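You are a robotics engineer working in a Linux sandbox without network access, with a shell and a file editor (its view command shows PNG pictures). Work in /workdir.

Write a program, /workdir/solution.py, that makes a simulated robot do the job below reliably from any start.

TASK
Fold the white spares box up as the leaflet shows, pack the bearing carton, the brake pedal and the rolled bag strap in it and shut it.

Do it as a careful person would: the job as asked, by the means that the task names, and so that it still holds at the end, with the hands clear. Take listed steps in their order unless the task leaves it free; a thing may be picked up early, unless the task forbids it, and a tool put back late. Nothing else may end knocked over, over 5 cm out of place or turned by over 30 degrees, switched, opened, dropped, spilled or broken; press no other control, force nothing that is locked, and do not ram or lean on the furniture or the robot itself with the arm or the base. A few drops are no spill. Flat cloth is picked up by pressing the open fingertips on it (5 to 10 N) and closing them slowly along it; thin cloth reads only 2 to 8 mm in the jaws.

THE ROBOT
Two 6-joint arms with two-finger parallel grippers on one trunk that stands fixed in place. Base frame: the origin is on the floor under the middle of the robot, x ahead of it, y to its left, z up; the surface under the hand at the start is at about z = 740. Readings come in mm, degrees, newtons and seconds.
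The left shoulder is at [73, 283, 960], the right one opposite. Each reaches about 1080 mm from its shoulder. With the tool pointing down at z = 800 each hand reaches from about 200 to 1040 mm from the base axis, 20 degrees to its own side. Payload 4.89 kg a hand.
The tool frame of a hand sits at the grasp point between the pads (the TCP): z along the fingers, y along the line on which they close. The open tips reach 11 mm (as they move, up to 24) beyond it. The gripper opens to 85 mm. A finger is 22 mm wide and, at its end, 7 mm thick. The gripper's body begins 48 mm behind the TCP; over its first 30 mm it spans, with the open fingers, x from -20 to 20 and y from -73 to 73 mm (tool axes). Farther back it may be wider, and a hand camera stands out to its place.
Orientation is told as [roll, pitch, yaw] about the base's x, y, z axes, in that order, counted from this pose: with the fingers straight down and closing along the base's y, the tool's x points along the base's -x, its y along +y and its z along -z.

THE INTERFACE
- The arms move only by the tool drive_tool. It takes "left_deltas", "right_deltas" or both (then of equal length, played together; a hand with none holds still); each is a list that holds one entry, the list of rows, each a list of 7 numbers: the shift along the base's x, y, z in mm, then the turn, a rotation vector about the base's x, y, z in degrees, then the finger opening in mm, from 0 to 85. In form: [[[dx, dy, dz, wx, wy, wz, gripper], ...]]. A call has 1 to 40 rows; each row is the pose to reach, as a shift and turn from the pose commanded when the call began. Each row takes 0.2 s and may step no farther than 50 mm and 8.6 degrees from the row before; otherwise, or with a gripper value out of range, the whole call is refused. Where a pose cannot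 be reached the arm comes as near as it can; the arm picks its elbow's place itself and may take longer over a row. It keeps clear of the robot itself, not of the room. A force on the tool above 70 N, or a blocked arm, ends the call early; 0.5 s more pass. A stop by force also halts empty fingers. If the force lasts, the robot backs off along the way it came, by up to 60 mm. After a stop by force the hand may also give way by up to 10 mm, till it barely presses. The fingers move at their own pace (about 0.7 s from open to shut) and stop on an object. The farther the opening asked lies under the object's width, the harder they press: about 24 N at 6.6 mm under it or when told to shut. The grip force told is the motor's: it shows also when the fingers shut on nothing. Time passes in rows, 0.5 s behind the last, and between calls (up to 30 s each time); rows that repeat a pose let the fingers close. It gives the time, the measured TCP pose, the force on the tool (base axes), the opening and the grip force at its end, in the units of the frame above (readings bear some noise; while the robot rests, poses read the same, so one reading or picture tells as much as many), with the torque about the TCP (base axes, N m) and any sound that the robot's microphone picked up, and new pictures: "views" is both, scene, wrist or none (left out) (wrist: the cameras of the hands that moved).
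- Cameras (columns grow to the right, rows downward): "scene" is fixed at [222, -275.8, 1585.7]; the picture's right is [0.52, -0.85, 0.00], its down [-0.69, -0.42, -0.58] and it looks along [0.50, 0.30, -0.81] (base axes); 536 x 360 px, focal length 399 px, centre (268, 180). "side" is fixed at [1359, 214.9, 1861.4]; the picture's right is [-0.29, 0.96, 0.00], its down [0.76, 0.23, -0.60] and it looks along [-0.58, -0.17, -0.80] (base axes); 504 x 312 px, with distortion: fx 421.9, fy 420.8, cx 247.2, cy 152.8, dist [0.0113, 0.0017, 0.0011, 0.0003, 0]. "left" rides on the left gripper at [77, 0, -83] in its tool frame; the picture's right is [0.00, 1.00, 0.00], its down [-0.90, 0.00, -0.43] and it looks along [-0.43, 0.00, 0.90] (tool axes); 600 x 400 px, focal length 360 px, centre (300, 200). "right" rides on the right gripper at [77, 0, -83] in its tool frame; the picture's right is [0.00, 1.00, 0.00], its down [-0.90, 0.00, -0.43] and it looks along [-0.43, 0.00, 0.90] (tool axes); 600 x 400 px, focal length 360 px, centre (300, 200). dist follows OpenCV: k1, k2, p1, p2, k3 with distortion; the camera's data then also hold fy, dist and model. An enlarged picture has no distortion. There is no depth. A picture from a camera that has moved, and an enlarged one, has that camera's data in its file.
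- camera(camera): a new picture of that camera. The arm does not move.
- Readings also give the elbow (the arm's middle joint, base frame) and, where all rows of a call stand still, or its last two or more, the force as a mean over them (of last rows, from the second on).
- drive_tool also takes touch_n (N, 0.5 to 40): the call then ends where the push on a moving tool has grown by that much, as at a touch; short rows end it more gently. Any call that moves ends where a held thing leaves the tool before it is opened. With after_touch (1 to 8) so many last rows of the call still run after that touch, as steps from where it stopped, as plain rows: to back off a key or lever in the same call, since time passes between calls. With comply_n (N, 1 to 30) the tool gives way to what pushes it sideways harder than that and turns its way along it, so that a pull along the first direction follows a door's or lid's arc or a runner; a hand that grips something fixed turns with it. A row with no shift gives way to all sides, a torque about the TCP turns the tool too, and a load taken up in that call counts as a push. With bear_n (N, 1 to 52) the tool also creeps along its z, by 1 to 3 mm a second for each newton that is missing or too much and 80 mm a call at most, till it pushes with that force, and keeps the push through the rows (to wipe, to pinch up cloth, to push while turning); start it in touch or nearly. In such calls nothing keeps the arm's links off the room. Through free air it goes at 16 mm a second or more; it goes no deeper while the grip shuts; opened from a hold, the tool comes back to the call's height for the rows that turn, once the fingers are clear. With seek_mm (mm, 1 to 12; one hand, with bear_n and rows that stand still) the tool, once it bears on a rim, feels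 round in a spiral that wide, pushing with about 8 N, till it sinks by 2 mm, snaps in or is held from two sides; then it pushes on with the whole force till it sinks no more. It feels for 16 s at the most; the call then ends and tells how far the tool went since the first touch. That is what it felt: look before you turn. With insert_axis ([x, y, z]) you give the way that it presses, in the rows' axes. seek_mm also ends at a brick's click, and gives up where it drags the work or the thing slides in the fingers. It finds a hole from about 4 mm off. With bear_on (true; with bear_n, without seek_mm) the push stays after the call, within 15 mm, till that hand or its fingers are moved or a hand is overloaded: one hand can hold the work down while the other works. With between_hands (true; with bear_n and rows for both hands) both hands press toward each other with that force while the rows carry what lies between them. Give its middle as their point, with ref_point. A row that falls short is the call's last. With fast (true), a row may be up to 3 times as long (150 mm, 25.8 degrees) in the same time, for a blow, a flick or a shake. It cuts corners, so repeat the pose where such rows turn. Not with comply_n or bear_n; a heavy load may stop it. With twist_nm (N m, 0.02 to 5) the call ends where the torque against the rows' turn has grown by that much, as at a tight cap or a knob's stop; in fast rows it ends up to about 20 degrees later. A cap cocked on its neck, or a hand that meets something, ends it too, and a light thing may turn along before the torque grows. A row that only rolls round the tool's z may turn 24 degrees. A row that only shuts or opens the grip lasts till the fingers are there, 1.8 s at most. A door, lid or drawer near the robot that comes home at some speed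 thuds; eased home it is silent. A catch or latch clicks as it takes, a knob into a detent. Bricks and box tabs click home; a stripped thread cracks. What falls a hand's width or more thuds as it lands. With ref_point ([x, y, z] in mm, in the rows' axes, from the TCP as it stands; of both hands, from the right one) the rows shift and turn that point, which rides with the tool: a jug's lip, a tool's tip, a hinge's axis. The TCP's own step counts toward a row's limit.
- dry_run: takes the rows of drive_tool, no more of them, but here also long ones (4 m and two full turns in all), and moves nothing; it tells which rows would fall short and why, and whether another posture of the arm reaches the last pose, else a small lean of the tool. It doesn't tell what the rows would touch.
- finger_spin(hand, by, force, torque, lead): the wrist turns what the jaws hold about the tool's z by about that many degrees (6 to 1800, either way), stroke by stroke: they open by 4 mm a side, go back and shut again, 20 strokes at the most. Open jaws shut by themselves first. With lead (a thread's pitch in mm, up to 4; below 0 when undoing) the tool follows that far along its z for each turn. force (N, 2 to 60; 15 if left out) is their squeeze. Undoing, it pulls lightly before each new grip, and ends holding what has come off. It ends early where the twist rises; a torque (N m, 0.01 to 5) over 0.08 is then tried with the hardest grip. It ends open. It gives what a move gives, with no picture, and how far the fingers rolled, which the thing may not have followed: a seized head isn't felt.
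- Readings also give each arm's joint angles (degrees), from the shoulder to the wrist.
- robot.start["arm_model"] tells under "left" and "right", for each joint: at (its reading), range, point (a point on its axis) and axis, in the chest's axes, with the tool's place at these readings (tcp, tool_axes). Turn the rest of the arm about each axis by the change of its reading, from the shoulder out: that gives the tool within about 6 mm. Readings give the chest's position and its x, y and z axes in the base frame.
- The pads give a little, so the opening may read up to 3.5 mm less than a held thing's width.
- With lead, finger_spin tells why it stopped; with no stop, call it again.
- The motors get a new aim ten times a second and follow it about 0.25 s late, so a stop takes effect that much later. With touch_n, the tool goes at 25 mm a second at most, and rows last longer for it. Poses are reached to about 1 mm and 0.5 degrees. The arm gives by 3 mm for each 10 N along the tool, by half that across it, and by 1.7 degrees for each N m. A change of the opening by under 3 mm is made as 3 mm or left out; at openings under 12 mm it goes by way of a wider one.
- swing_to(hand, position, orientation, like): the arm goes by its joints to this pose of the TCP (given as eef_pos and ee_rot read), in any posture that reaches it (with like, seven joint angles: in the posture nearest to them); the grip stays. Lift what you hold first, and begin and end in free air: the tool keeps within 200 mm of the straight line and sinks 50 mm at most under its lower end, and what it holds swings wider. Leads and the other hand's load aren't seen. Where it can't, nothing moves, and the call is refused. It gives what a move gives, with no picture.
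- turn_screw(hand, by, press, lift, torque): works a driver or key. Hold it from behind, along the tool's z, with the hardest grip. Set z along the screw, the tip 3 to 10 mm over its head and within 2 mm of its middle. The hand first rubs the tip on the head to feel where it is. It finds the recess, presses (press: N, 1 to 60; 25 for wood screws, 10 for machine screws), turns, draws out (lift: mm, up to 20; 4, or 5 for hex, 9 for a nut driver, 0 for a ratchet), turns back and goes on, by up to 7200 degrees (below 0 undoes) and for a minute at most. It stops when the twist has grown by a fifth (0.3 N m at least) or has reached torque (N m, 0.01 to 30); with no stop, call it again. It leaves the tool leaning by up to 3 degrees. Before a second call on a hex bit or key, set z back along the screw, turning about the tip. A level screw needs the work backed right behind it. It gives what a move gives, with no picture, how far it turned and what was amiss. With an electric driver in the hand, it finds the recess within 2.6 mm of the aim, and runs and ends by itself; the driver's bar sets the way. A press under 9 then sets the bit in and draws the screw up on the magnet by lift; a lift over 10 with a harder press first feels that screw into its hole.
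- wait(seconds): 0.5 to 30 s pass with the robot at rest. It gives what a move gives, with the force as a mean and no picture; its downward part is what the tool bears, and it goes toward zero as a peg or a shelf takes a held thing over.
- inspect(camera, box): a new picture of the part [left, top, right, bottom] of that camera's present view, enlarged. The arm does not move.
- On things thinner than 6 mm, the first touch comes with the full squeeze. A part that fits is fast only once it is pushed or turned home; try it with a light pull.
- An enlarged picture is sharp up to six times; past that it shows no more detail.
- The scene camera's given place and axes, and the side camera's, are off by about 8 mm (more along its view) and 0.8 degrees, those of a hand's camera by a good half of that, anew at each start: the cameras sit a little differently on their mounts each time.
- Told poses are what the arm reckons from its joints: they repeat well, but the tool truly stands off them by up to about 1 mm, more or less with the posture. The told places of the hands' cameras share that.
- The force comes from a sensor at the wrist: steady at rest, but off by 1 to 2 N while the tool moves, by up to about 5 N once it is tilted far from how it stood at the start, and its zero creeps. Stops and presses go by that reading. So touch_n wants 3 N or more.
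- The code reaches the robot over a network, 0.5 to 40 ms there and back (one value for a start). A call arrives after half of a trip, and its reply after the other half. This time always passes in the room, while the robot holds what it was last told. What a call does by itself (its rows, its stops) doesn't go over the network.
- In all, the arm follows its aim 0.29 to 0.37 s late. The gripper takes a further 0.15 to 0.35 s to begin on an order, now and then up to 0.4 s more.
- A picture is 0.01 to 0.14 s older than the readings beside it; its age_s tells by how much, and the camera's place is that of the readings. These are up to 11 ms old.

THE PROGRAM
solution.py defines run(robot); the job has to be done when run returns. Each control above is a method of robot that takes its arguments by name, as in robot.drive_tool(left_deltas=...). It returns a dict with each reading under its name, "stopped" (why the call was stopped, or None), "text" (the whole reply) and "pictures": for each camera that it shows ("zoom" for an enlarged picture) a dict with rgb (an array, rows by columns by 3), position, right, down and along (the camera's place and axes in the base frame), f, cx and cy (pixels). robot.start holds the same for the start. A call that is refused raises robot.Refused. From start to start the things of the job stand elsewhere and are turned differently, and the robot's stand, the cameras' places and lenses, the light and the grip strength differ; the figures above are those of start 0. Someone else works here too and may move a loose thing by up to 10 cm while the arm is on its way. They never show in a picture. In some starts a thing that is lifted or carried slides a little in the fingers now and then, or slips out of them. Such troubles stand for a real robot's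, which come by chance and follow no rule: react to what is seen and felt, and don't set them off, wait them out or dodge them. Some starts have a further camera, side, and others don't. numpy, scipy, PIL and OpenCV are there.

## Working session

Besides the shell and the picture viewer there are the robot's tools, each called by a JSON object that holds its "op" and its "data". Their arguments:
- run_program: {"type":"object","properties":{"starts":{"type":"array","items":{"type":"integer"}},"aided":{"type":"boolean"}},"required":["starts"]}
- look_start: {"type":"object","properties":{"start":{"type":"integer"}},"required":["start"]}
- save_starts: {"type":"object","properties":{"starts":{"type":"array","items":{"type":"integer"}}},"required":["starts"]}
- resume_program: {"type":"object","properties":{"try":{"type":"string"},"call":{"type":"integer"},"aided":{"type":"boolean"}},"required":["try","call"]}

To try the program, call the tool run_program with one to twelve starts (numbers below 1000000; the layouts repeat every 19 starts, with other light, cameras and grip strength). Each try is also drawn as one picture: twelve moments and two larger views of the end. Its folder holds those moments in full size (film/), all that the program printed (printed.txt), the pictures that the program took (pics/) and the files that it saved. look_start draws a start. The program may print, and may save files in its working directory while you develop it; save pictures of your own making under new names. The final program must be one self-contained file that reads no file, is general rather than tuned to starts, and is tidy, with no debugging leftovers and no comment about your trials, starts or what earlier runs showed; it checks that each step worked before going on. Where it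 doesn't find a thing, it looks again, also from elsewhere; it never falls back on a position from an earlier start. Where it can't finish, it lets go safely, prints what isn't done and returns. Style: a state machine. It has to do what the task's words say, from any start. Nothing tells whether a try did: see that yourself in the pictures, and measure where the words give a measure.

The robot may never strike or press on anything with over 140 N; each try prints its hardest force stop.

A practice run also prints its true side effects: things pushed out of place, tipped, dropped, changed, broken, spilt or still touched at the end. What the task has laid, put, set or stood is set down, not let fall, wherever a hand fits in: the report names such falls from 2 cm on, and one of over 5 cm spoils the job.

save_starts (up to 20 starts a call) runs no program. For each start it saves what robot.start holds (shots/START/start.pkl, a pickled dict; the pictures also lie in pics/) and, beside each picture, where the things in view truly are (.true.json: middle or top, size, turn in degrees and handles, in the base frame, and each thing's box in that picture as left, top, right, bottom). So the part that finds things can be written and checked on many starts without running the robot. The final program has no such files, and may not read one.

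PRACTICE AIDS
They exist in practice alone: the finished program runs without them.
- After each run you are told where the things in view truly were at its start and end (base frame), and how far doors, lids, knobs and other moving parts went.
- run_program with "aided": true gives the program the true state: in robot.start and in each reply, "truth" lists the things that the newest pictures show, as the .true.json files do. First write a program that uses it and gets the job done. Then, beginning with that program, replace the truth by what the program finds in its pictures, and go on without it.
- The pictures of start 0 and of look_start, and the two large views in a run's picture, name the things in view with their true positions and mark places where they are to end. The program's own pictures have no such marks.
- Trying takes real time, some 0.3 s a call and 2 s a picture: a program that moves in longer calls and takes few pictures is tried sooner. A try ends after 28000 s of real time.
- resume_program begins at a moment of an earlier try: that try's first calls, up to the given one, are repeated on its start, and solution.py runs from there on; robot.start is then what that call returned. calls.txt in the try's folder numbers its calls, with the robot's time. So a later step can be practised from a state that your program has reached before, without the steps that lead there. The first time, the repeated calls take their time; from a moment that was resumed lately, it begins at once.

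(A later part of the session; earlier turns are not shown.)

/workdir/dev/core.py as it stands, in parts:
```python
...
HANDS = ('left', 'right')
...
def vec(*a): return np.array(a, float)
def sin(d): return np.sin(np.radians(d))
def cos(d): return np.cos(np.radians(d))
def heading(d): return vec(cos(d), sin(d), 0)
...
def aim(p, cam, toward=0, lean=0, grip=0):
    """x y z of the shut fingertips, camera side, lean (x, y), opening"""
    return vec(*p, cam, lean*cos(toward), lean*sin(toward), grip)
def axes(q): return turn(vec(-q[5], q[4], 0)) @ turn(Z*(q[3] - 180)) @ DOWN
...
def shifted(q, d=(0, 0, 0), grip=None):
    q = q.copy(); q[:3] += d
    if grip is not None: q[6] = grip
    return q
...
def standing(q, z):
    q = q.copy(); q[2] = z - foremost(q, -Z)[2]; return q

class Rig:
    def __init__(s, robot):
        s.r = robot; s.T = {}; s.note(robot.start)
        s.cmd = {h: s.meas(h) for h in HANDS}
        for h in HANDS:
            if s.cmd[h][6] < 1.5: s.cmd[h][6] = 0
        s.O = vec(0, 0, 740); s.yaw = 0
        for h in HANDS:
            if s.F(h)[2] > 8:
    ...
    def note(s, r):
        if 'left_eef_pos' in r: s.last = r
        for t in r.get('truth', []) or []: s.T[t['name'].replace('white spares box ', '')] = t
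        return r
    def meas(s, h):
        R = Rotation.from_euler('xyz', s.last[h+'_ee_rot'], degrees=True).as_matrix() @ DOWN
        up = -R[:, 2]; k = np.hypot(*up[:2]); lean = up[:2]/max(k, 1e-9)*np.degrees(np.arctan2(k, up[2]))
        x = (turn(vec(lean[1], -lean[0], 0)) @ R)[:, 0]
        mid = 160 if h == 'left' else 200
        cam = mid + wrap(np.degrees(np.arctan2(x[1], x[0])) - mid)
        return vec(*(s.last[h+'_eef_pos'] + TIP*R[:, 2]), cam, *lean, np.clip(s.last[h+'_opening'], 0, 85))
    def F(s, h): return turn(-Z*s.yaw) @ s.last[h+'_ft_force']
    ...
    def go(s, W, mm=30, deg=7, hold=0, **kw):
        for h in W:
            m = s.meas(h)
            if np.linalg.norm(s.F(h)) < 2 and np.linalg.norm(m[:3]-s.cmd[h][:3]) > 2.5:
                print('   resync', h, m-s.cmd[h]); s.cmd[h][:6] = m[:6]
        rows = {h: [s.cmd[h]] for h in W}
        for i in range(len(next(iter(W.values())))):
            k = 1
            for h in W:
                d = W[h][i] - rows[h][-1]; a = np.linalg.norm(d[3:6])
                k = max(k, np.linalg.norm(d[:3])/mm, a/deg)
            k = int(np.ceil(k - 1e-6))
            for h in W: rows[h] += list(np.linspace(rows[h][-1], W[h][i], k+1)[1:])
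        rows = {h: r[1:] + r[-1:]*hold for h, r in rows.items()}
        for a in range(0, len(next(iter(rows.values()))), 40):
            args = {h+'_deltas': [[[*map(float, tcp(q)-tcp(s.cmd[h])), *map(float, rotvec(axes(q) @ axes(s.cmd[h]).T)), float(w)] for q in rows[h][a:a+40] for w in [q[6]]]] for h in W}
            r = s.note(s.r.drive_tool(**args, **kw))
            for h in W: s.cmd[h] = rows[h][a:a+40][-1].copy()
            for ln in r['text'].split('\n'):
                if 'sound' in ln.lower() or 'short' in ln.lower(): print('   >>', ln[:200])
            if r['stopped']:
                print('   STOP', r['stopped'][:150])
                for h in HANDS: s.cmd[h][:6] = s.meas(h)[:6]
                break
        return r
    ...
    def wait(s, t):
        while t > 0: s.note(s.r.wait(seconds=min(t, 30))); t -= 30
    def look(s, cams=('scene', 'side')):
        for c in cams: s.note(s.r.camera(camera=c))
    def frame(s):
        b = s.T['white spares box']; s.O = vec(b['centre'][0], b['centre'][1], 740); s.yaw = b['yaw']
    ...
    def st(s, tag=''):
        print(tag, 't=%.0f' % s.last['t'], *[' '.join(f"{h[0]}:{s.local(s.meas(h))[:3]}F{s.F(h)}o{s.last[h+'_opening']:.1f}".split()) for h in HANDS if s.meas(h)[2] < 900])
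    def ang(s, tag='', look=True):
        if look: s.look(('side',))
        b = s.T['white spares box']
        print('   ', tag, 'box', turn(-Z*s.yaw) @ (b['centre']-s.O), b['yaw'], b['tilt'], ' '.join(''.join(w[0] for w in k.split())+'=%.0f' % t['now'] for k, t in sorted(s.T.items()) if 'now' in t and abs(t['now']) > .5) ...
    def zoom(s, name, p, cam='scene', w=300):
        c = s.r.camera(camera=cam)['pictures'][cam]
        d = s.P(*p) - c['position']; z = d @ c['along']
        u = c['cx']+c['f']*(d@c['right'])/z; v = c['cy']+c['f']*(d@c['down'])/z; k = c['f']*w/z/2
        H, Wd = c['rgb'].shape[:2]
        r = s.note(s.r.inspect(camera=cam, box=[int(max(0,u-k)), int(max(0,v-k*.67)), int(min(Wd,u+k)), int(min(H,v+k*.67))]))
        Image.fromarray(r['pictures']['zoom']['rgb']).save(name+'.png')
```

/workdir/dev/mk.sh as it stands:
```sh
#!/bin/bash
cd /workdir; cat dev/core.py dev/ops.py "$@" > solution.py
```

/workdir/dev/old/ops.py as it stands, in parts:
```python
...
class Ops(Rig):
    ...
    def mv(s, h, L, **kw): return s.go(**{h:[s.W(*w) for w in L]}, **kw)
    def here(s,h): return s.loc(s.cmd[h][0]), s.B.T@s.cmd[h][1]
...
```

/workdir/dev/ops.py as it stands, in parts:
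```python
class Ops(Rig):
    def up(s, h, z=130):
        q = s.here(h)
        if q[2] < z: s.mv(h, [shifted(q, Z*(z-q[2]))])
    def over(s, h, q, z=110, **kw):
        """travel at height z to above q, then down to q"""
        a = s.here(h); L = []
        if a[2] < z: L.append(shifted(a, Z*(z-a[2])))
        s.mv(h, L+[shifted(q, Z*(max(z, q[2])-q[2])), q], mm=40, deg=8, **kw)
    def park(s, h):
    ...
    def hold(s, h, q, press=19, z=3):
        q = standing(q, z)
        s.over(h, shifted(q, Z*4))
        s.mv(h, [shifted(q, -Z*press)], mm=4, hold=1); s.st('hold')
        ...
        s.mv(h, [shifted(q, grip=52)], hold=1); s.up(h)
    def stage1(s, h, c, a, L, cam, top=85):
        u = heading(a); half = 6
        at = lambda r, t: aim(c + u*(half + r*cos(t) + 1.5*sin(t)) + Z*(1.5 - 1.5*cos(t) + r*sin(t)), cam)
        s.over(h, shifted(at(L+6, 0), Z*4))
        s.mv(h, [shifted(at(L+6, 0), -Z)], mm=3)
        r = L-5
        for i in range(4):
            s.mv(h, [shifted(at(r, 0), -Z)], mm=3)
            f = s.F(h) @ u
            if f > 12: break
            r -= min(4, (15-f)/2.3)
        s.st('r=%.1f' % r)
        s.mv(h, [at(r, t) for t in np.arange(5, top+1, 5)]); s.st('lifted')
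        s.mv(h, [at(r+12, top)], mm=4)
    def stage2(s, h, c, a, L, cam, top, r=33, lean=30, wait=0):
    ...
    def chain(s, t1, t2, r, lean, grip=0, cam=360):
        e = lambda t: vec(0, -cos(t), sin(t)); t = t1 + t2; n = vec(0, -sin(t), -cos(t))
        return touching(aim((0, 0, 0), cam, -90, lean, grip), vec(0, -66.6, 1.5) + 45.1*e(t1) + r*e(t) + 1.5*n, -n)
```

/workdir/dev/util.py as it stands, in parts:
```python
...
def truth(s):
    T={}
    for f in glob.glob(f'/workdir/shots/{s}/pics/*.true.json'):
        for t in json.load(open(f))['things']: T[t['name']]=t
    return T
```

{"op": "resume_program", "data": {"try": "014_start1", "call": 78, "aided": true}}

```text
start 1: the program ran to its end; ended at 347 s after 45 calls; force stops 0; side effects: spares is still touched; spares inner is still touched; picture: runs/016_start1/film.png
truly, at the start (base frame, mm): white spares box middle [728.0, 69.0, 741.0], turned -124.0 degrees; bearing carton middle [509.0, -62.0, 749.0], turned -163.0 degrees; white spares box inside top [730.0, 68.0, 743.0], turned -124.0 degrees; brake pedal middle [621.0, -195.0, 748.0], turned 21.0 degrees; rolled bag strap middle [897.0, 262.0, 749.0], turned 11.0 degrees; white spares box left front ear middle [715.0, 215.0, 741.0], turned to -0.0 degrees (shut 90.0, open 0.0); white spares box right back ear middle [739.0, -75.0, 741.0], turned to 0.0 degrees (shut 90.0, open 0.0); white spares box right side middle [665.0, -26.0, 741.0], turned to 0.0 degrees (shut 90.0, open 0.0); white spares box right front ear middle [589.0, 25.0, 741.0], turned to -0.0 degrees (shut 90.0, open 0.0); white spares box inner wall middle [611.0, 147.0, 741.0], turned to 0.0 degrees (shut 90.0, open 0.0); white spares box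 right lid wing middle [817.0, -115.0, 741.0], turned to 0.0 degrees (shut 90.0, open 0.0); white spares box wall top middle [633.0, 133.0, 741.0], turned to -0.0 degrees (shut 90.0, open 0.0); white spares box left side middle [792.0, 164.0, 741.0], turned to 0.0 degrees (shut 90.0, open 0.0); white spares box front wall middle [654.0, 119.0, 741.0], turned to -0.0 degrees (shut 90.0, open 0.0); white spares box back wall middle [803.0, 20.0, 741.0], turned to -0.0 degrees (shut 90.0, open 0.0); white spares box lid middle [873.0, -27.0, 741.0], turned to -0.0 degrees (shut 90.0, open 0.0)
truly, at the end (base frame, mm): white spares box middle [621.0, 14.0, 741.0], turned -82.0 degrees; bearing carton middle [700.0, -265.0, 749.0], turned -135.0 degrees; white spares box inside top [623.0, 14.0, 743.0], turned -82.0 degrees; brake pedal middle [765.0, -309.0, 748.0], turned 45.0 degrees; rolled bag strap middle [897.0, 262.0, 749.0], turned 11.0 degrees; white spares box wall top middle [557.0, 5.0, 789.0], turned to 47.9 degrees (shut 90.0, open 0.0); white spares box inner wall middle [566.0, 6.0, 770.0], turned to 115.5 degrees (shut 90.0, open 0.0); white spares box front wall middle [555.0, 4.0, 764.0], turned to 89.5 degrees (shut 90.0, open 0.0); white spares box back wall middle [709.0, 27.0, 741.0], turned to 0.3 degrees (shut 90.0, open 0.0); white spares box right front ear middle [568.0, -58.0, 765.0], turned to 89.5 degrees (shut 90.0, open 0.0); white spares box left front ear middle [549.0, 68.0, 765.0], turned to 89.5 degrees (shut 90.0, open 0.0); white spares box left back ear middle [678.0, 91.0, 765.0], turned to 79.5 degrees (shut 90.0, open 0.0); white spares box right back ear middle [699.0, -43.0, 765.0], turned to 78.0 degrees (shut 90.0, open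 0.0); white spares box left side middle [608.0, 105.0, 764.0], turned to 87.6 degrees (shut 90.0, open 0.0); white spares box right side middle [635.0, -78.0, 764.0], turned to 87.6 degrees (shut 90.0, open 0.0); white spares box lid middle [793.0, 39.0, 742.0], turned to -0.2 degrees (shut 90.0, open 0.0)
truly, parts that move: white spares box left front ear turns from 90 (shut) to 0 (open) degrees: -0 at the start, -0 to 90 on the way, 89.5 at the end; white spares box right back ear turns from 90 (shut) to 0 (open) degrees: 0 at the start, 0 to 78.1 on the way, 78 at the end; white spares box right side turns from 90 (shut) to 0 (open) degrees: 0 at the start, 0 to 87.6 on the way, 87.6 at the end; white spares box right front ear turns from 90 (shut) to 0 (open) degrees: -0 at the start, -0 to 90 on the way, 89.5 at the end; white spares box inner wall turns from 90 (shut) to 0 (open) degrees: 0 at the start, 0 to 122.2 on the way, 115.5 at the end; white spares box right lid wing turns from 90 (shut) to 0 (open) degrees: 0 at the start, 0 to 0 on the way, 0 at the end; white spares box wall top turns from 90 (shut) to 0 (open) degrees: -0 at the start, -0 to 56.8 on the way, 47.9 at the end; white spares box left side turns from 90 (shut) to 0 (open) degrees: 0 at the start, 0 to 87.6 on the way, 87.6 at the end
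.1 -0.7 -0.3]o0.0
r=39.4 t=303 l:[ 0.3 27.4 5.7]F[-5.2 -3.9 33.2]o0.0 r:[ 0.4 -164.2 -0.1]F[ 1.9 -12.9 4.5]o0.0
lifted t=305 l:[ 0.5 28.5 5.8]F[-3.3 -1. 32. ]o0.0 r:[ 0.5 -148.5 33.7]F[ 1.3 -12.2 6.4]o0.0
    stage1 box [1.6 3.8 1. ] -81.0 0 iw=6 lbe=80 lfe=77 ls=81 rbe=78 rfe=78 rs=80 wt=6
    rest box [1.6 3.8 1. ] -81.0 0 iw=6 lbe=80 lfe=77 ls=81 rbe=78 rfe=78 rs=80 wt=6
30 t=312 l:[ 0.9 33.1 5.8]F[-2. 10.6 29.4]o0.0 r:[ 0.4 -122.2 41.9]F[-0.3 -5.3 1. ]o0.0
     box [1.3 7.9 1. ] -82.0 0 fw=6 iw=49 lbe=80 lfe=77 ls=81 rbe=78 rfe=78 rs=80 wt=23
60 t=315 l:[ 0.8 33. 5.8]F[-2.3 10.5 29.9]o0.0 r:[ 0.7 -91.6 64. ]F[-0. -3.8 1. ]o0.0
     box [1.3 7.9 1. ] -82.0 0 fw=33 iw=54 lbe=80 lfe=77 ls=81 rbe=78 rfe=78 rs=80 wt=24
90 t=317 l:[ 0.8 32.8 5.8]F[-2. 10.2 30.5]o0.0 r:[ 0.6 -51.8 72. ]F[ 0.2 -2.9 2.2]o0.0
     box [1.3 7.9 1. ] -82.0 0 fw=67 iw=53 lbe=80 lfe=83 ls=78 rbe=78 rfe=83 rs=78 wt=23
open t=331 l:[ 0.7 32.2 5.8]F[-2.2 7.8 30.7]o0.0 r:[ 0.2 -114.1 59.2]F[ 0.1 -1.5 1.1]o26.7
     box [1.3 7.9 1. ] -82.0 0 fw=51 iw=34 lbe=80 lfe=78 ls=78 rbe=78 rfe=78 rs=78 wt=13
90 t=333 l:[ 0.8 32.1 5.8]F[-2. 7.8 30.9]o0.0 r:[ 0.8 -68.4 68.4]F[-0.3 -2. 0.2]o26.7
     box [1.1 6.9 1. ] -82.0 0 fw=84 iw=36 lbe=80 lfe=88 ls=76 rbe=78 rfe=88 rs=77 wt=15
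flat t=335 l:[ 0.8 32. 5.8]F[-2.1 7.7 30.4]o0.0 r:[ 0.4 -53.7 55.8]F[ 0.5 2.9 14.9]o28.4
     box [1.1 6.9 1. ] -82.0 0 fw=88 iw=64 lbe=80 lfe=89 ls=77 rbe=78 rfe=89 rs=77 wt=17
z38 t=336 l:[ 0.8 31.9 5.8]F[-2.1 7.7 30.3]o0.0 r:[ 0.9 -50.9 49.9]F[ 2.1 7.6 20.4]o29.2
     box [1.1 6.9 1. ] -82.0 0 fw=88 iw=79 lbe=80 lfe=89 ls=78 rbe=78 rfe=89 rs=78 wt=16
z26 t=339 l:[ 0.7 31.6 5.6]F[-2.3 7.4 29.7]o0.0 r:[ 0.7 -49.6 43.8]F[ 3.5 8. 35.6]o29.2
     box [1.1 6.9 1. ] -82.0 0 fw=89 iw=97 lbe=80 lfe=89 ls=81 rbe=78 rfe=89 rs=81 wt=15
z14 t=341 l:[ 0.7 31.4 5.6]F[-2.1 7.6 29.7]o0.0 r:[ 0.5 -48. 36.7]F[ 2.7 8.7 45.2]o32.7
     box [1.1 6.9 1. ] -82.0 0 fw=89 iw=107 lbe=80 lfe=89 ls=82 rbe=78 rfe=89 rs=82 wt=19
18 t=343 l:[ 0.6 31. 5.6]F[-2.5 6.7 29.4]o0.0 r:[ 0.7 -50.8 35.8]F[ 2.5 9. 43. ]o25.9
     box [0.9 5.9 1. ] -82.0 0 fw=89 iw=112 lbe=80 lfe=90 ls=85 rbe=78 rfe=90 rs=85 wt=32
shut t=345 l:[ 0.7 30.8 5.7]F[-2.5 5.2 30.6]o0.0 r:[ 0.3 -57.2 26.7]F[-0. 8.3 23.3]o9.2
     box [0.9 5.9 1. ] -82.0 0 fw=91 iw=122 lbe=80 lfe=90 ls=87 rbe=78 rfe=90 rs=87 wt=57
open t=347 l:[ 0.7 30.6 5.7]F[-3.3 4. 31.5]o0.0 r:[ 0.4 -59. 14.4]F[1.2 1.8 1.8]o30.5
     box [0.9 5.9 1. ] -82.0 0 fw=90 iw=116 lbe=80 lfe=90 ls=88 rbe=78 rfe=90 rs=88 wt=48
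```

```bash
cd /workdir
python3 - <<'E'
p='/workdir/dev/ops.py'; t=open(p).read()
t=t.replace("def stage1(s, h, c, a, L, cam, top=85):","def stage1(s, h, c, a, L, cam, top=85, load=13, leave=True):")
t=t.replace("r = L-5\n","r = L-load/2.6\n").replace("if f > 12: break","if f > load-1: break").replace("(15-f)/2.3","(load+1.5-f)/2.3")
t=t.replace("        s.mv(h, [at(r+12, top)], mm=4)","        if leave: s.mv(h, [at(r+12, top)], mm=4)")
open(p,'w').write(t)
E
cat > dev/e2.py <<'E'
def run(robot):
    s = Ops(robot); s.look(); s.frame()
    s.hold('left', aim((0, 25, 0), 90, 90, 20), press=19)
    s.stage1('right', vec(0, -66.6, 0), -90, 95.4, 360, top=90, load=7, leave=False); s.ang('stage1')
    s.wait(10)
    q = s.here('right')
    s.mv('right', [shifted(q, vec(0, -18, 0))], mm=6); s.st('back'); s.ang()
    q = s.chain(82, 8, 24, 0, 27)
    s.mv('right', [shifted(q, grip=0)-vec(0,3,0,0,0,0,0), q-vec(0,3,0,0,0,0,0), q], mm=6, hold=2); s.st('open'); s.ang()
    s.mv('right', [s.chain(90, t, 26, 0, 27) for t in (10, 20, 30, 40)], mm=6); s.st('40'); s.ang()
    s.mv('right', [s.chain(90, t, 28, 0, 27) for t in (50, 60, 70)], mm=6); s.st('70'); s.ang()
    s.mv('right', [aim((0, -57.5, 48), 360, grip=27)], mm=4); s.st('flat'); s.ang()
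    s.zoom('a', (0, -50, 40), 'scene', 250)
    for z in (38, 26, 14):
        s.mv('right', [aim((0, -57.5, z), 360, grip=27)], mm=4); s.st('z%d' % z); s.ang()
    s.mv('right', [aim((0, -60.3, 14), 360, grip=18)], hold=2); s.st('18'); s.ang()
    s.mv('right', [aim((0, -63.3, 14), 360, grip=0)], hold=4); s.st('shut'); s.ang()
    s.zoom('c', (0, -50, 40), 'scene', 250)
    s.mv('right', [aim((0, -60, 14), 360, grip=30)], hold=3); s.st('open'); s.ang()
E
dev/mk.sh dev/e2.py
```

```text
(no output)
```

{"op": "resume_program", "data": {"try": "014_start1", "call": 78, "aided": true}}

```text
start 1: the program ran to its end; ended at 335 s after 38 calls; force stops 0; side effects: spares is still touched; picture: runs/017_start1/film.png
truly, at the start (base frame, mm): white spares box middle [728.0, 69.0, 741.0], turned -124.0 degrees; bearing carton middle [509.0, -62.0, 749.0], turned -163.0 degrees; white spares box inside top [730.0, 68.0, 743.0], turned -124.0 degrees; brake pedal middle [621.0, -195.0, 748.0], turned 21.0 degrees; rolled bag strap middle [897.0, 262.0, 749.0], turned 11.0 degrees; white spares box left front ear middle [715.0, 215.0, 741.0], turned to -0.0 degrees (shut 90.0, open 0.0); white spares box right back ear middle [739.0, -75.0, 741.0], turned to 0.0 degrees (shut 90.0, open 0.0); white spares box right side middle [665.0, -26.0, 741.0], turned to 0.0 degrees (shut 90.0, open 0.0); white spares box right front ear middle [589.0, 25.0, 741.0], turned to -0.0 degrees (shut 90.0, open 0.0); white spares box inner wall middle [611.0, 147.0, 741.0], turned to 0.0 degrees (shut 90.0, open 0.0); white spares box right lid wing middle [817.0, -115.0, 741.0], turned to 0.0 degrees (shut 90.0, open 0.0); white spares box wall top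 middle [633.0, 133.0, 741.0], turned to -0.0 degrees (shut 90.0, open 0.0); white spares box left side middle [792.0, 164.0, 741.0], turned to 0.0 degrees (shut 90.0, open 0.0); white spares box front wall middle [654.0, 119.0, 741.0], turned to -0.0 degrees (shut 90.0, open 0.0); white spares box back wall middle [803.0, 20.0, 741.0], turned to -0.0 degrees (shut 90.0, open 0.0); white spares box lid middle [873.0, -27.0, 741.0], turned to -0.0 degrees (shut 90.0, open 0.0)
truly, at the end (base frame, mm): white spares box middle [618.0, 13.0, 741.0], turned -81.0 degrees; bearing carton middle [700.0, -265.0, 749.0], turned -135.0 degrees; white spares box inside top [619.0, 13.0, 743.0], turned -81.0 degrees; brake pedal middle [765.0, -309.0, 748.0], turned 45.0 degrees; rolled bag strap middle [897.0, 262.0, 749.0], turned 11.0 degrees; white spares box front wall middle [529.0, 0.0, 742.0], turned to 0.4 degrees (shut 90.0, open 0.0); white spares box back wall middle [706.0, 26.0, 741.0], turned to 0.2 degrees (shut 90.0, open 0.0); white spares box wall top middle [504.0, -4.0, 742.0], turned to 0.0 degrees (shut 90.0, open 0.0); white spares box left front ear middle [539.0, 69.0, 768.0], turned to 77.2 degrees (shut 90.0, open 0.0); white spares box right front ear middle [559.0, -64.0, 768.0], turned to 77.8 degrees (shut 90.0, open 0.0); white spares box left back ear middle [674.0, 93.0, 767.0], turned to 79.5 degrees (shut 90.0, open 0.0); white spares box right back ear middle [696.0, -47.0, 768.0], turned to 78.0 degrees (shut 90.0, open 0.0); white spares box inner wall middle [479.0, -8.0, 742.0], turned to 0.0 degrees (shut 90.0, open 0.0); white spares box left side middle [603.0, 107.0, 764.0], turned to 80.8 degrees (shut 90.0, open 0.0); white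 spares box right side middle [632.0, -81.0, 764.0], turned to 80.4 degrees (shut 90.0, open 0.0); white spares box lid middle [789.0, 39.0, 742.0], turned to -0.1 degrees (shut 90.0, open 0.0)
truly, parts that move: white spares box left front ear turns from 90 (shut) to 0 (open) degrees: -0 at the start, -0 to 77.2 on the way, 77.2 at the end; white spares box right back ear turns from 90 (shut) to 0 (open) degrees: 0 at the start, 0 to 78.1 on the way, 78 at the end; white spares box right side turns from 90 (shut) to 0 (open) degrees: 0 at the start, 0 to 80.5 on the way, 80.4 at the end; white spares box right front ear turns from 90 (shut) to 0 (open) degrees: -0 at the start, -0 to 77.8 on the way, 77.8 at the end; white spares box inner wall turns from 90 (shut) to 0 (open) degrees: 0 at the start, 0 to 0.1 on the way, 0 at the end; white spares box right lid wing turns from 90 (shut) to 0 (open) degrees: 0 at the start, 0 to 0 on the way, 0 at the end; white spares box wall top turns from 90 (shut) to 0 (open) degrees: -0 at the start, -0 to -0 on the way, 0 at the end; white spares box left side turns from 90 (shut) to 0 (open) degrees: 0 at the start, 0 to 80.8 on the way, 80.8 at the end
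hold t=297 l:[-0.1 25.5 5.7]F[ -8.4 -11.6 42.4]o0.0 r:[ 62.3 -93.2 79.4]F[ 0.2 -0.5 -0.2]o0.0
r=90.4 t=302 l:[ 0.4 26. 5.7]F[-6.9 -9.3 41.4]o0.0 r:[ 0.5 -165.8 0.1]F[ 2.9 -8.6 3.7]o0.0
lifted t=307 l:[ 0.6 26.6 5.7]F[-5.1 -9.1 41.8]o0.0 r:[ 0. -74.5 92.3]F[-0.2 -0.9 -0.9]o0.0
    stage1 box [1.3 1.8 1. ] -81.0 0 lbe=80 lfe=77 ls=81 rbe=78 rfe=78 rs=80
back t=318 l:[ 0.6 27. 5.8]F[-5.2 -6.2 40.6]o0.0 r:[ 0.4 -92.3 92.3]F[ 0.7 -0.3 -0.1]o0.0
     box [1.3 1.8 1. ] -81.0 0 lbe=80 lfe=77 ls=81 rbe=78 rfe=78 rs=80
open t=322 l:[ 0.7 27. 5.8]F[-4.7 -6.3 40.7]o0.0 r:[ 0.2 -100.2 59.1]F[-0.1 -0.8 0. ]o26.7
     box [1.3 1.8 1. ] -81.0 0 lbe=80 lfe=77 ls=81 rbe=78 rfe=78 rs=80
40 t=324 l:[ 0.7 27.1 5.8]F[-5.2 -6.6 40.8]o0.0 r:[ 0.4 -71.9 66.6]F[-0.2 -0.9 -0.5]o26.7
     box [1.3 1.8 1. ] -81.0 0 lbe=80 lfe=77 ls=81 rbe=78 rfe=78 rs=80
70 t=325 l:[ 0.7 27.1 5.8]F[-4.6 -6.6 41.2]o0.0 r:[ -0.4 -60.5 57.6]F[-0.1 -0.3 -0.2]o26.7
     box [1.3 1.8 1. ] -81.0 0 lbe=80 lfe=77 ls=81 rbe=78 rfe=78 rs=80
flat t=326 l:[ 0.8 27.2 5.8]F[-4.6 -6.1 41. ]o0.0 r:[ 0.4 -57.6 48.3]F[-0.3 -0.5 0.2]o26.7
     box [1.3 1.8 1. ] -81.0 0 lbe=80 lfe=77 ls=81 rbe=78 rfe=78 rs=80
z38 t=327 l:[ 0.8 27.2 5.8]F[-4.9 -5.7 40.8]o0.0 r:[ 0.2 -56.9 38.6]F[ 0.1 -0.6 0.3]o26.7
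     box [1.3 1.8 1. ] -81.0 0 lbe=80 lfe=77 ls=81 rbe=78 rfe=78 rs=80
z26 t=329 l:[ 0.8 27.2 5.8]F[-4.4 -6.2 41. ]o0.0 r:[ -0.3 -57.9 26. ]F[ 0. -0.5 0.6]o26.7
     box [1.3 1.8 1. ] -81.0 0 lbe=80 lfe=77 ls=81 rbe=78 rfe=78 rs=80
z14 t=330 l:[ 0.8 27.3 5.8]F[-4.6 -5.6 40.8]o0.0 r:[ 0.1 -57.5 14. ]F[ 0.1 -0.8 -0.1]o26.7
     box [1.3 1.8 1. ] -81.0 0 lbe=80 lfe=77 ls=81 rbe=78 rfe=78 rs=80
18 t=331 l:[ 0.9 27.3 5.8]F[-4.4 -5.9 40.9]o0.0 r:[ -0.2 -60.3 14.2]F[ 0.3 0.2 -0.2]o18.1
     box [1.5 2.8 1. ] -81.0 0 lbe=80 lfe=77 ls=81 rbe=78 rfe=78 rs=80
shut t=333 l:[ 0.9 27.3 5.8]F[-4.4 -6. 40.6]o0.0 r:[ 0.7 -63.1 14.4]F[ 0. -0.4 -0.1]o0.0
     box [1.5 2.8 1. ] -81.0 0 lbe=80 lfe=77 ls=81 rbe=78 rfe=78 rs=80
open t=334 l:[ 0.9 27.4 5.8]F[-4.1 -5.7 41. ]o0.0 r:[ 0.7 -60.2 14.6]F[-0.5 -0.4 0.1]o30.0
     box [1.5 2.8 1. ] -81.0 0 lbe=80 lfe=77 ls=81 rbe=78 rfe=78 rs=80
```

```bash
cd /workdir && python3 - <<'E'
p='/workdir/dev/ops.py'; t=open(p).read()
t=t.replace("load=13, leave=True):","load=13, leave=True, spiral=0):")
t=t.replace("s.mv(h, [at(r, t) for t in np.arange(5, top+1, 5)]); s.st('lifted')","step = 5 if L < 60 else 2.5\n        s.mv(h, [at(r - spiral*min(1, t/15), t) for t in np.arange(step, top+1, step)]); s.st('lifted')\n        assert s.F(h) @ (u*cos(top) + Z*sin(top)) > 1 or s.F(h) @ u > 1.5")
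open(p,'w').write(t)
E
sed -i 's/load=7, leave=False/load=11, leave=False, spiral=2/' dev/e2.py; dev/mk.sh dev/e2.py
```

```text
(no output)
```

{"op": "resume_program", "data": {"try": "014_start1", "call": 78, "aided": true}}

```text
start 1: the program crashed; ended at 310 s after 10 calls; force stops 0; side effects: spares is still touched; picture: runs/018_start1/film.png
truly, at the start (base frame, mm): white spares box middle [728.0, 69.0, 741.0], turned -124.0 degrees; bearing carton middle [509.0, -62.0, 749.0], turned -163.0 degrees; white spares box inside top [730.0, 68.0, 743.0], turned -124.0 degrees; brake pedal middle [621.0, -195.0, 748.0], turned 21.0 degrees; rolled bag strap middle [897.0, 262.0, 749.0], turned 11.0 degrees; white spares box left front ear middle [715.0, 215.0, 741.0], turned to -0.0 degrees (shut 90.0, open 0.0); white spares box right back ear middle [739.0, -75.0, 741.0], turned to 0.0 degrees (shut 90.0, open 0.0); white spares box right side middle [665.0, -26.0, 741.0], turned to 0.0 degrees (shut 90.0, open 0.0); white spares box right front ear middle [589.0, 25.0, 741.0], turned to -0.0 degrees (shut 90.0, open 0.0); white spares box inner wall middle [611.0, 147.0, 741.0], turned to 0.0 degrees (shut 90.0, open 0.0); white spares box right lid wing middle [817.0, -115.0, 741.0], turned to 0.0 degrees (shut 90.0, open 0.0); white spares box wall top middle [633.0, 133.0, 741.0], turned to -0.0 degrees (shut 90.0, open 0.0); white spares box left side middle [792.0, 164.0, 741.0], turned to 0.0 degrees (shut 90.0, open 0.0); white spares box front wall middle [654.0, 119.0, 741.0], turned to -0.0 degrees (shut 90.0, open 0.0); white spares box back wall middle [803.0, 20.0, 741.0], turned to -0.0 degrees (shut 90.0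, open 0.0); white spares box lid middle [873.0, -27.0, 741.0], turned to -0.0 degrees (shut 90.0, open 0.0)
truly, at the end (base frame, mm): white spares box middle [618.0, 13.0, 741.0], turned -81.0 degrees; bearing carton middle [700.0, -265.0, 749.0], turned -135.0 degrees; white spares box inside top [620.0, 13.0, 743.0], turned -81.0 degrees; brake pedal middle [765.0, -309.0, 748.0], turned 45.0 degrees; rolled bag strap middle [897.0, 262.0, 749.0], turned 11.0 degrees; white spares box back wall middle [706.0, 27.0, 741.0], turned to 0.2 degrees (shut 90.0, open 0.0); white spares box left back ear middle [675.0, 93.0, 767.0], turned to 79.5 degrees (shut 90.0, open 0.0); white spares box right back ear middle [696.0, -46.0, 768.0], turned to 78.0 degrees (shut 90.0, open 0.0); white spares box left side middle [604.0, 107.0, 764.0], turned to 80.8 degrees (shut 90.0, open 0.0); white spares box right side middle [632.0, -81.0, 764.0], turned to 80.5 degrees (shut 90.0, open 0.0); white spares box left front ear middle [539.0, 70.0, 768.0], turned to 77.2 degrees (shut 90.0, open 0.0); white spares box right front ear middle [560.0, -64.0, 768.0], turned to 77.8 degrees (shut 90.0, open 0.0); white spares box front wall middle [530.0, 0.0, 742.0], turned to 0.7 degrees (shut 90.0, open 0.0); white spares box wall top middle [504.0, -4.0, 742.0], turned to -0.7 degrees (shut 90.0, open 0.0); white spares box inner wall middle [479.0, -8.0, 742.0], turned to -0.8 degrees (shut 90.0, open 0.0); white spares box lid middle [789.0, 39.0, 742.0], turned to -0.1 degrees (shut 90.0, open 0.0)
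truly, parts that move: white spares box left front ear turns from 90 (shut) to 0 (open) degrees: -0 at the start, -0 to 77.2 on the way, 77.2 at the end; white spares box right back ear turns from 90 (shut) to 0 (open) degrees: 0 at the start, 0 to 78.1 on the way, 78 at the end; white spares box right side turns from 90 (shut) to 0 (open) degrees: 0 at the start, 0 to 80.5 on the way, 80.5 at the end; white spares box right front ear turns from 90 (shut) to 0 (open) degrees: -0 at the start, -0 to 77.8 on the way, 77.8 at the end; white spares box inner wall turns from 90 (shut) to 0 (open) degrees: 0 at the start, -0.8 to 0 on the way, -0.8 at the end; white spares box right lid wing turns from 90 (shut) to 0 (open) degrees: 0 at the start, 0 to 0 on the way, 0 at the end; white spares box wall top turns from 90 (shut) to 0 (open) degrees: -0 at the start, -0.7 to -0 on the way, -0.7 at the end; white spares box left side turns from 90 (shut) to 0 (open) degrees: 0 at the start, 0 to 80.8 on the way, 80.8 at the end
hold t=297 l:[-0.1 25.5 5.7]F[ -8.4 -11.6 42.4]o0.0 r:[ 62.3 -93.2 79.4]F[ 0.2 -0.5 -0.2]o0.0
r=88.9 t=303 l:[ 0.6 26.5 5.8]F[-6.7 -7.7 40.8]o0.0 r:[ 0.5 -165.2 0.1]F[ 2.4 -11.2 3.7]o0.0
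lifted t=310 l:[ 0.8 27.8 5.8]F[-5.4 -5.1 40.5]o0.0 r:[ 0.2 -74.1 88.1]F[ 0.2 -0.6 -0.4]o0.0
Traceback (most recent call last):
  File "solution.py", line 181, in run
    s.stage1('right', vec(0, -66.6, 0), -90, 95.4, 360, top=90, load=11, leave=False, spiral=2); s.ang('stage1')
    ~~~~~~~~^^^^^^^^^^^^^^^^^^^^^^^^^^^^^^^^^^^^^^^^^^^^^^^^^^^^^^^^^^^^^^^^^^^^^^^^^^^^^^^^^^^
  File "solution.py", line 145, in stage1
    assert s.F(h) @ (u*cos(top) + Z*sin(top)) > 1 or s.F(h) @ u > 1.5
           ^^^^^^^^^^^^^^^^^^^^^^^^^^^^^^^^^^^^^^^^^^^^^^^^^^^^^^^^^^
AssertionError
```

```bash
cd /workdir
cat > dev/e2.py <<'E'
def run(robot):
    s = Ops(robot); s.look(); s.frame()
    s.hold('left', aim((0, -80, 0), 90, 90, 25), press=19)
    s.stage1('right', vec(0, -111.7, 0), -90, 50.3, 360, top=65); s.ang('stage1')
    s.over('right', aim((0, -185, 60), 360, -90, 40), 60); s.ang('rest')
    s.over('left', aim((0, 25, 40), 90, 90, 20), 40); s.ang(); s.frame()
    s.mv('left', [standing(aim((0, 25, 0), 90, 90, 20), 6), standing(aim((0, 25, 0), 90, 90, 20), -16)], mm=6, hold=1)
    q = s.chain(0, 35, 36, 40)
    s.mv('right', [standing(shifted(q, vec(0, -30, 0)), 3)], mm=15, deg=8)
    s.mv('right', [q, s.chain(15, 42, 34, 40), s.chain(30, 42, 33, 38)], mm=6); s.st('30'); s.ang()
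    s.mv('right', [s.chain(t, 42, 33, 38-(t-30)*.5) for t in (40, 50, 60)], mm=6); s.st('60'); s.ang()
    s.mv('right', [s.chain(t, 42, 33, 38-(t-30)*.5) for t in (70, 80, 90)], mm=6); s.st('90'); s.ang()
    s.wait(10)
    q = s.chain(60, 35, 30, 0, 27)
    s.mv('right', [shifted(q, grip=0), q], mm=8, hold=2); s.st('open'); s.ang()
    s.mv('right', [s.chain(t, 42, 30, 0, 27) for t in (70, 80, 90)], mm=6); s.st('90'); s.ang()
    s.mv('right', [s.chain(90, t, 30, 0, 27) for t in (50, 60, 70)], mm=6); s.st('70'); s.ang()
    s.mv('right', [aim((0, -57.5, 48), 360, grip=27)], mm=4); s.st('flat'); s.ang()
    for z in (38, 26, 14):
        s.mv('right', [aim((0, -57.5, z), 360, grip=27)], mm=4); s.st('z%d' % z); s.ang()
    s.mv('right', [aim((0, -60.3, 14), 360, grip=18)], hold=2); s.st('18'); s.ang()
    s.mv('right', [aim((0, -63.3, 14), 360, grip=0)], hold=4); s.st('shut'); s.ang()
    s.mv('right', [aim((0, -58, 14), 360, grip=36)], hold=3); s.st('open'); s.ang()
    s.zoom('c', (0, -50, 40), 'side', 250)
E
dev/mk.sh dev/e2.py
```

```text
(no output)
```

{"op": "resume_program", "data": {"try": "014_start1", "call": 78, "aided": true}}

```text
start 1: the program crashed; ended at 318 s after 12 calls; force stops 3, the hardest at 93 N; side effects: none; picture: runs/019_start1/film.png
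truly, at the start (base frame, mm): white spares box middle [728.0, 69.0, 741.0], turned -124.0 degrees; bearing carton middle [509.0, -62.0, 749.0], turned -163.0 degrees; white spares box inside top [730.0, 68.0, 743.0], turned -124.0 degrees; brake pedal middle [621.0, -195.0, 748.0], turned 21.0 degrees; rolled bag strap middle [897.0, 262.0, 749.0], turned 11.0 degrees; white spares box left front ear middle [715.0, 215.0, 741.0], turned to -0.0 degrees (shut 90.0, open 0.0); white spares box right back ear middle [739.0, -75.0, 741.0], turned to 0.0 degrees (shut 90.0, open 0.0); white spares box right side middle [665.0, -26.0, 741.0], turned to 0.0 degrees (shut 90.0, open 0.0); white spares box right front ear middle [589.0, 25.0, 741.0], turned to -0.0 degrees (shut 90.0, open 0.0); white spares box inner wall middle [611.0, 147.0, 741.0], turned to 0.0 degrees (shut 90.0, open 0.0); white spares box right lid wing middle [817.0, -115.0, 741.0], turned to 0.0 degrees (shut 90.0, open 0.0); white spares box wall top middle [633.0, 133.0, 741.0], turned to -0.0 degrees (shut 90.0, open 0.0); white spares box left side middle [792.0, 164.0, 741.0], turned to 0.0 degrees (shut 90.0, open 0.0); white spares box front wall middle [654.0, 119.0, 741.0], turned to -0.0 degrees (shut 90.0, open 0.0); white spares box back wall middle [803.0, 20.0, 741.0], turned to -0.0 degrees (shut 90.0, open 0.0); white spares box lid middle [873.0, -27.0, 741.0], turned to -0.0 degrees (shut 90.0, open 0.0)
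truly, at the end (base frame, mm): white spares box middle [634.0, 17.0, 742.0], turned -81.0 degrees; bearing carton middle [700.0, -265.0, 749.0], turned -135.0 degrees; white spares box inside top [635.0, 17.0, 743.0], turned -81.0 degrees; brake pedal middle [765.0, -309.0, 748.0], turned 45.0 degrees; rolled bag strap middle [897.0, 262.0, 749.0], turned 11.0 degrees; white spares box inner wall middle [495.0, -6.0, 742.0], turned to -0.0 degrees (shut 90.0, open 0.0); white spares box front wall middle [545.0, 3.0, 742.0], turned to -0.0 degrees (shut 90.0, open 0.0); white spares box wall top middle [520.0, -2.0, 742.0], turned to 0.0 degrees (shut 90.0, open 0.0); white spares box right front ear middle [576.0, -61.0, 768.0], turned to 77.6 degrees (shut 90.0, open 0.0); white spares box left front ear middle [554.0, 72.0, 768.0], turned to 77.0 degrees (shut 90.0, open 0.0); white spares box right side middle [649.0, -77.0, 764.0], turned to 80.5 degrees (shut 90.0, open 0.0); white spares box left side middle [619.0, 111.0, 764.0], turned to 80.8 degrees (shut 90.0, open 0.0); white spares box left back ear middle [689.0, 97.0, 768.0], turned to 79.4 degrees (shut 90.0, open 0.0); white spares box right back ear middle [712.0, -42.0, 768.0], turned to 77.9 degrees (shut 90.0, open 0.0); white spares box back wall middle [722.0, 31.0, 741.0], turned to 0.0 degrees (shut 90.0, open 0.0); white spares box lid middle [805.0, 44.0, 742.0], turned to 0.0 degrees (shut 90.0, open 0.0)
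truly, parts that move: white spares box left front ear turns from 90 (shut) to 0 (open) degrees: -0 at the start, -0 to 77.2 on the way, 77 at the end; white spares box right back ear turns from 90 (shut) to 0 (open) degrees: 0 at the start, 0 to 78.1 on the way, 77.9 at the end; white spares box right side turns from 90 (shut) to 0 (open) degrees: 0 at the start, 0 to 80.5 on the way, 80.5 at the end; white spares box right front ear turns from 90 (shut) to 0 (open) degrees: -0 at the start, -0 to 77.8 on the way, 77.6 at the end; white spares box inner wall turns from 90 (shut) to 0 (open) degrees: 0 at the start, 0 to 0 on the way, -0 at the end; white spares box right lid wing turns from 90 (shut) to 0 (open) degrees: 0 at the start, 0 to 0 on the way, 0 at the end; white spares box wall top turns from 90 (shut) to 0 (open) degrees: -0 at the start, -0 to -0 on the way, 0 at the end; white spares box left side turns from 90 (shut) to 0 (open) degrees: 0 at the start, 0 to 80.8 on the way, 80.8 at the end
   STOP stopped in row 18 (right hand): the force on the tool passed its limit at 93 N (the readings are from after the stop) (hand on the other arm); the com
   STOP stopped in row 19 (left hand): the force on the tool passed its limit at 72 N (the readings are from after the stop) (hand on the other arm); the comm
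hold t=299 l:[ 3.6 -73.3 27.7]F[-1. -1. 2.7]o0.0 r:[ 84.3 -114.2 20.9]F[ 0.9 -0.8 -2.6]o0.0
   STOP stopped in row 4 (left hand): the force on the tool passed its limit at 70 N (the readings are from after the stop); the commanded pose is now the mea
r=29.3 t=314 l:[ 2.2 -69.9 34.9]F[-1.3 -0.2 0.1]o0.0 r:[ -0.4 -151.2 -0.1]F[ 0.4 -3.6 4.5]o0.0
lifted t=318 l:[ 2.1 -69.7 34.8]F[-1.4 -0.3 0.1]o0.0 r:[ -0.5 -131.5 28.1]F[ 0.2 -0.4 0.2]o0.0
Traceback (most recent call last):
  File "solution.py", line 181, in run
    s.stage1('right', vec(0, -111.7, 0), -90, 50.3, 360, top=65); s.ang('stage1')
    ~~~~~~~~^^^^^^^^^^^^^^^^^^^^^^^^^^^^^^^^^^^^^^^^^^^^^^^^^^^^
  File "solution.py", line 145, in stage1
    assert s.F(h) @ (u*cos(top) + Z*sin(top)) > 1 or s.F(h) @ u > 1.5
           ^^^^^^^^^^^^^^^^^^^^^^^^^^^^^^^^^^^^^^^^^^^^^^^^^^^^^^^^^^
AssertionError
```

```bash
cd /workdir
python3 - <<'E'
p='/workdir/dev/core.py'; t=open(p).read()
t=t.replace("class Rig:","""def arm_points(h, q):
    side = 1 if h == 'left' else -1
    R = axes(q); pan = vec(60, 420*side, 960)
    w3 = q[:3] - 266*R[:, 2]; d = w3 - pan
    a = np.degrees(np.arctan2(d[1], d[0]) + side*np.arcsin(min(1, 134/np.hypot(d[0], d[1]))))
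    out = heading(a + 90*side)
    k = np.cross(out*side, -R[:, 2]); w2 = w3 - 100*k/np.linalg.norm(k); w1 = w2 + 127*out
    d = w1 - pan + 7*out; span = np.linalg.norm(d); u = d/span
    x = min(425, (span**2 + 425**2 - 392**2)/(2*span))
    elbow = pan - 7*out + x*u + np.sqrt(425**2 - x**2)*np.cross(u, out*side)
    return w3, w2, w1, elbow, 817 - span
def body(h, q):
    w3, w2, w1, elbow, _ = arm_points(h, q); g = q[6]/2
    hand = np.array([(0, s*y, -z, r) for s in (1, -1) for y, z, r in ((g+2, 8, 11), (g+2, 28, 12), (g+12, 52, 17), (max(g, 20)+16, 72, 19), (44, 90, 19))]
                    + [(0, 0, -95, 30), (0, 0, -140, 40), (78, 0, -122, 30), (48, 0, -128, 20), (-42, 0, -124, 18)])
    B = [np.c_[q[:3] + hand[:, :3] @ axes(q).T, hand[:, 3]]]
    for a, b, n in ((q[:3] + .6*(w3 - q[:3]), w3 + .08*(w3 - q[:3]), 5), (w3, w2 + .2*(w2 - w3), 5), (w2, w1 + .15*(w1 - w2), 5), (w1, elbow, 10)):
        B.append(np.c_[np.linspace(a, b, n), np.full(n, 42)])
    return np.vstack(B)
def clearance(ql, qr):
    A, B = body('left', ql), body('right', qr)
    return (np.linalg.norm(A[:, None, :3] - B[:, :3], axis=2) - A[:, 3:] - B[:, 3]).min()

class Rig:""")
t=t.replace("""        for a in range(0, len(next(iter(rows.values()))), 40):""","""        N = len(next(iter(rows.values())))
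        gap = [clearance(*[rows[h][i] if h in rows else s.meas(h) for h in HANDS]) for i in range(N)]
        if min(gap) < 15: print('   GAP', np.round(min(gap)), 'row', np.argmin(gap), 'of', N)
        assert min(gap) > 0
        for h in rows: assert min(arm_points(h, q)[4] for q in rows[h]) > 5, 'reach'
        for a in range(0, N, 40):""")
open(p,'w').write(t)
E
cat > dev/fake.py <<'E'
"""kinematic stand-in for the robot: checks rows, clearance and reach offline"""
import sys, pickle, runpy, numpy as np
from scipy.spatial.transform import Rotation as Rot
sys.path.insert(0,'/workdir/dev'); from util import truth
D=np.diag([-1.,1,-1])
class Fake:
    Refused=ValueError
    def __init__(s,start,box=None):
        s.start=pickle.load(open(f'/workdir/shots/{start}/start.pkl','rb')); s.S=dict(s.start); s.t=0
        s.T=truth(start)
        if box: s.T['white spares box'].update(centre=[box[0],box[1],741],yaw=box[2])
        s.start['truth']=list(s.T.values())
    def rep(s): return dict(s.S,t=s.t,stopped=None,text='',truth=list(s.T.values()))
    def drive_tool(s,**k):
        for h in('left','right'):
            if h+'_deltas' not in k: continue
            rows=np.array(k[h+'_deltas'][0]); assert len(rows)<=40
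            d=np.diff(np.vstack([np.zeros(7),rows]),axis=0); assert np.linalg.norm(d[:,:3],axis=1).max()<=50, 'step'
            R=Rot.from_rotvec(np.vstack([np.zeros(3),rows[:,3:6]]),degrees=True); assert np.degrees((R[1:]*R[:-1].inv()).magnitude()).max()<=8.6,'turn'
            s.S[h+'_eef_pos']=np.array(s.S[h+'_eef_pos'])+rows[-1,:3]
            s.S[h+'_ee_rot']=(R[-1]*Rot.from_euler('xyz',s.S[h+'_ee_rot'],degrees=True)).as_euler('xyz',degrees=True); s.S[h+'_opening']=rows[-1,6]
        s.t+=.2*len(rows)+.5; return s.rep()
    def wait(s,seconds): s.t+=seconds; return s.rep()
    def camera(s,camera): return s.rep()
if __name__=='__main__':
    G=runpy.run_path('/workdir/solution.py'); O=G['Ops']
    O.st=O.ang=O.zoom=lambda *a,**k:None; O.fake=True
    f=Fake(int(sys.argv[1]),[float(x) for x in sys.argv[2:]]); G['run'](f); print('ok',f.t)
E
python3 - <<'E'
import re
p='/workdir/dev/ops.py'; t=open(p).read()
t=t.replace("class Ops(Rig):","class Ops(Rig):\n    fake = False").replace("if f > load-1: break","if f > load-1 or s.fake: break").replace("assert s.F(h) @","assert s.fake or s.F(h) @")
open(p,'w').write(t)
E
sed -i "s/    s.hold('left', aim((0, -80, 0)/    s.over('right', aim((40, -230, 80), 360), 80)\n&/" dev/e2.py; dev/mk.sh dev/e2.py; python3 dev/fake.py 1 615 13 -81
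python3 - <<'E'
import runpy,pickle,numpy as np
G=runpy.run_path('/workdir/solution.py'); st=pickle.load(open('/workdir/shots/3/start.pkl','rb'))
class R: start=st
s=G['Rig'](R)
for h in ('left','right'): print(np.array(G['arm_points'](h,s.meas(h))[:4]), st[h+'_elbow'], np.array(st['arm_model'][h]['point'])[3:]+[0,0,960])
E
```

```text
   GAP -5.0 row 12 of 13
[[ 541.6  145.8 1304.7]
 [ 445.3  172.8 1304.5]
 [ 479.6  295.1 1304.5]
 [ 109.5  398.8 1381.6]] [110.0, 399.0, 1381.9] [[ 109.5  398.9 1381.6]
 [ 479.6  295.3 1304.5]
 [ 445.3  173.  1304.5]
 [ 541.8  146.  1204.6]]
[[ 624.3 -241.2 1307.4]
 [ 524.6 -249.  1307.4]
 [ 534.6 -375.7 1307.4]
 [ 149.7 -405.9 1375.3]] [150.0, -406.0, 1375.1] [[ 149.6 -405.9 1375.3]
 [ 534.4 -375.5 1307. ]
 [ 524.4 -248.9 1307. ]
 [ 624.2 -241.  1207.1]]Traceback (most recent call last):
  File "/workdir/dev/fake.py", line 28, in <module>
    f=Fake(int(sys.argv[1]),[float(x) for x in sys.argv[2:]]); G['run'](f); print('ok',f.t)
                                                               ~~~~~~~~^^^
  File "/workdir/solution.py", line 211, in run
    s.stage1('right', vec(0, -111.7, 0), -90, 50.3, 360, top=65); s.ang('stage1')
    ~~~~~~~~^^^^^^^^^^^^^^^^^^^^^^^^^^^^^^^^^^^^^^^^^^^^^^^^^^^^
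  File "/workdir/solution.py", line 173, in stage1
    s.mv(h, [at(r - spiral*min(1, t/15), t) for t in np.arange(step, top+1, step)]); s.st('lifted')
    ~~~~^^^^^^^^^^^^^^^^^^^^^^^^^^^^^^^^^^^^^^^^^^^^^^^^^^^^^^^^^^^^^^^^^^^^^^^^^^^
  File "/workdir/solution.py", line 116, in mv
    def mv(s, h, L, **kw): return s.go({h: [s.world(q) for q in L]}, **kw)
                                  ~~~~^^^^^^^^^^^^^^^^^^^^^^^^^^^^^^^^^^^^
  File "/workdir/solution.py", line 103, in go
    assert min(gap) > 0
           ^^^^^^^^^^^^
AssertionError
```

```bash
cd /workdir && python3 - <<'E'
p='/workdir/dev/ops.py'; t=open(p).read()
t=t.replace("leave=True, spiral=0):","leave=True, spiral=0, tilt=0):").replace("r*sin(t)), cam)","r*sin(t) - half*sin(tilt*t/top)), cam, a, tilt*t/top)")
open(p,'w').write(t)
E
sed -i 's/top=65)/top=65, tilt=20)/; s/(0, -80, 0), 90, 90, 25/(0, -77, 0), 90, 90, 25/' dev/e2.py; dev/mk.sh dev/e2.py; python3 dev/fake.py 1 615 13 -81
```

```text
   GAP 9.0 row 2 of 3
   GAP 8.0 row 2 of 3
   GAP 6.0 row 2 of 3
   GAP 4.0 row 2 of 3
   GAP 5.0 row 0 of 3
   GAP 9.0 row 0 of 3
   GAP 12.0 row 0 of 5
   GAP 7.0 row 0 of 4
ok 58.30000000000001
```

```bash
cd /workdir && sed -i 's/(0, 25, 40), 90, 90, 20/(0, 27, 40), 90, 90, 25/; s/(0, 25, 0), 90, 90, 20/(0, 27, 0), 90, 90, 25/g' dev/e2.py; dev/mk.sh dev/e2.py; python3 dev/fake.py 1 615 13 -81
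```

```text
ok 58.30000000000001
```

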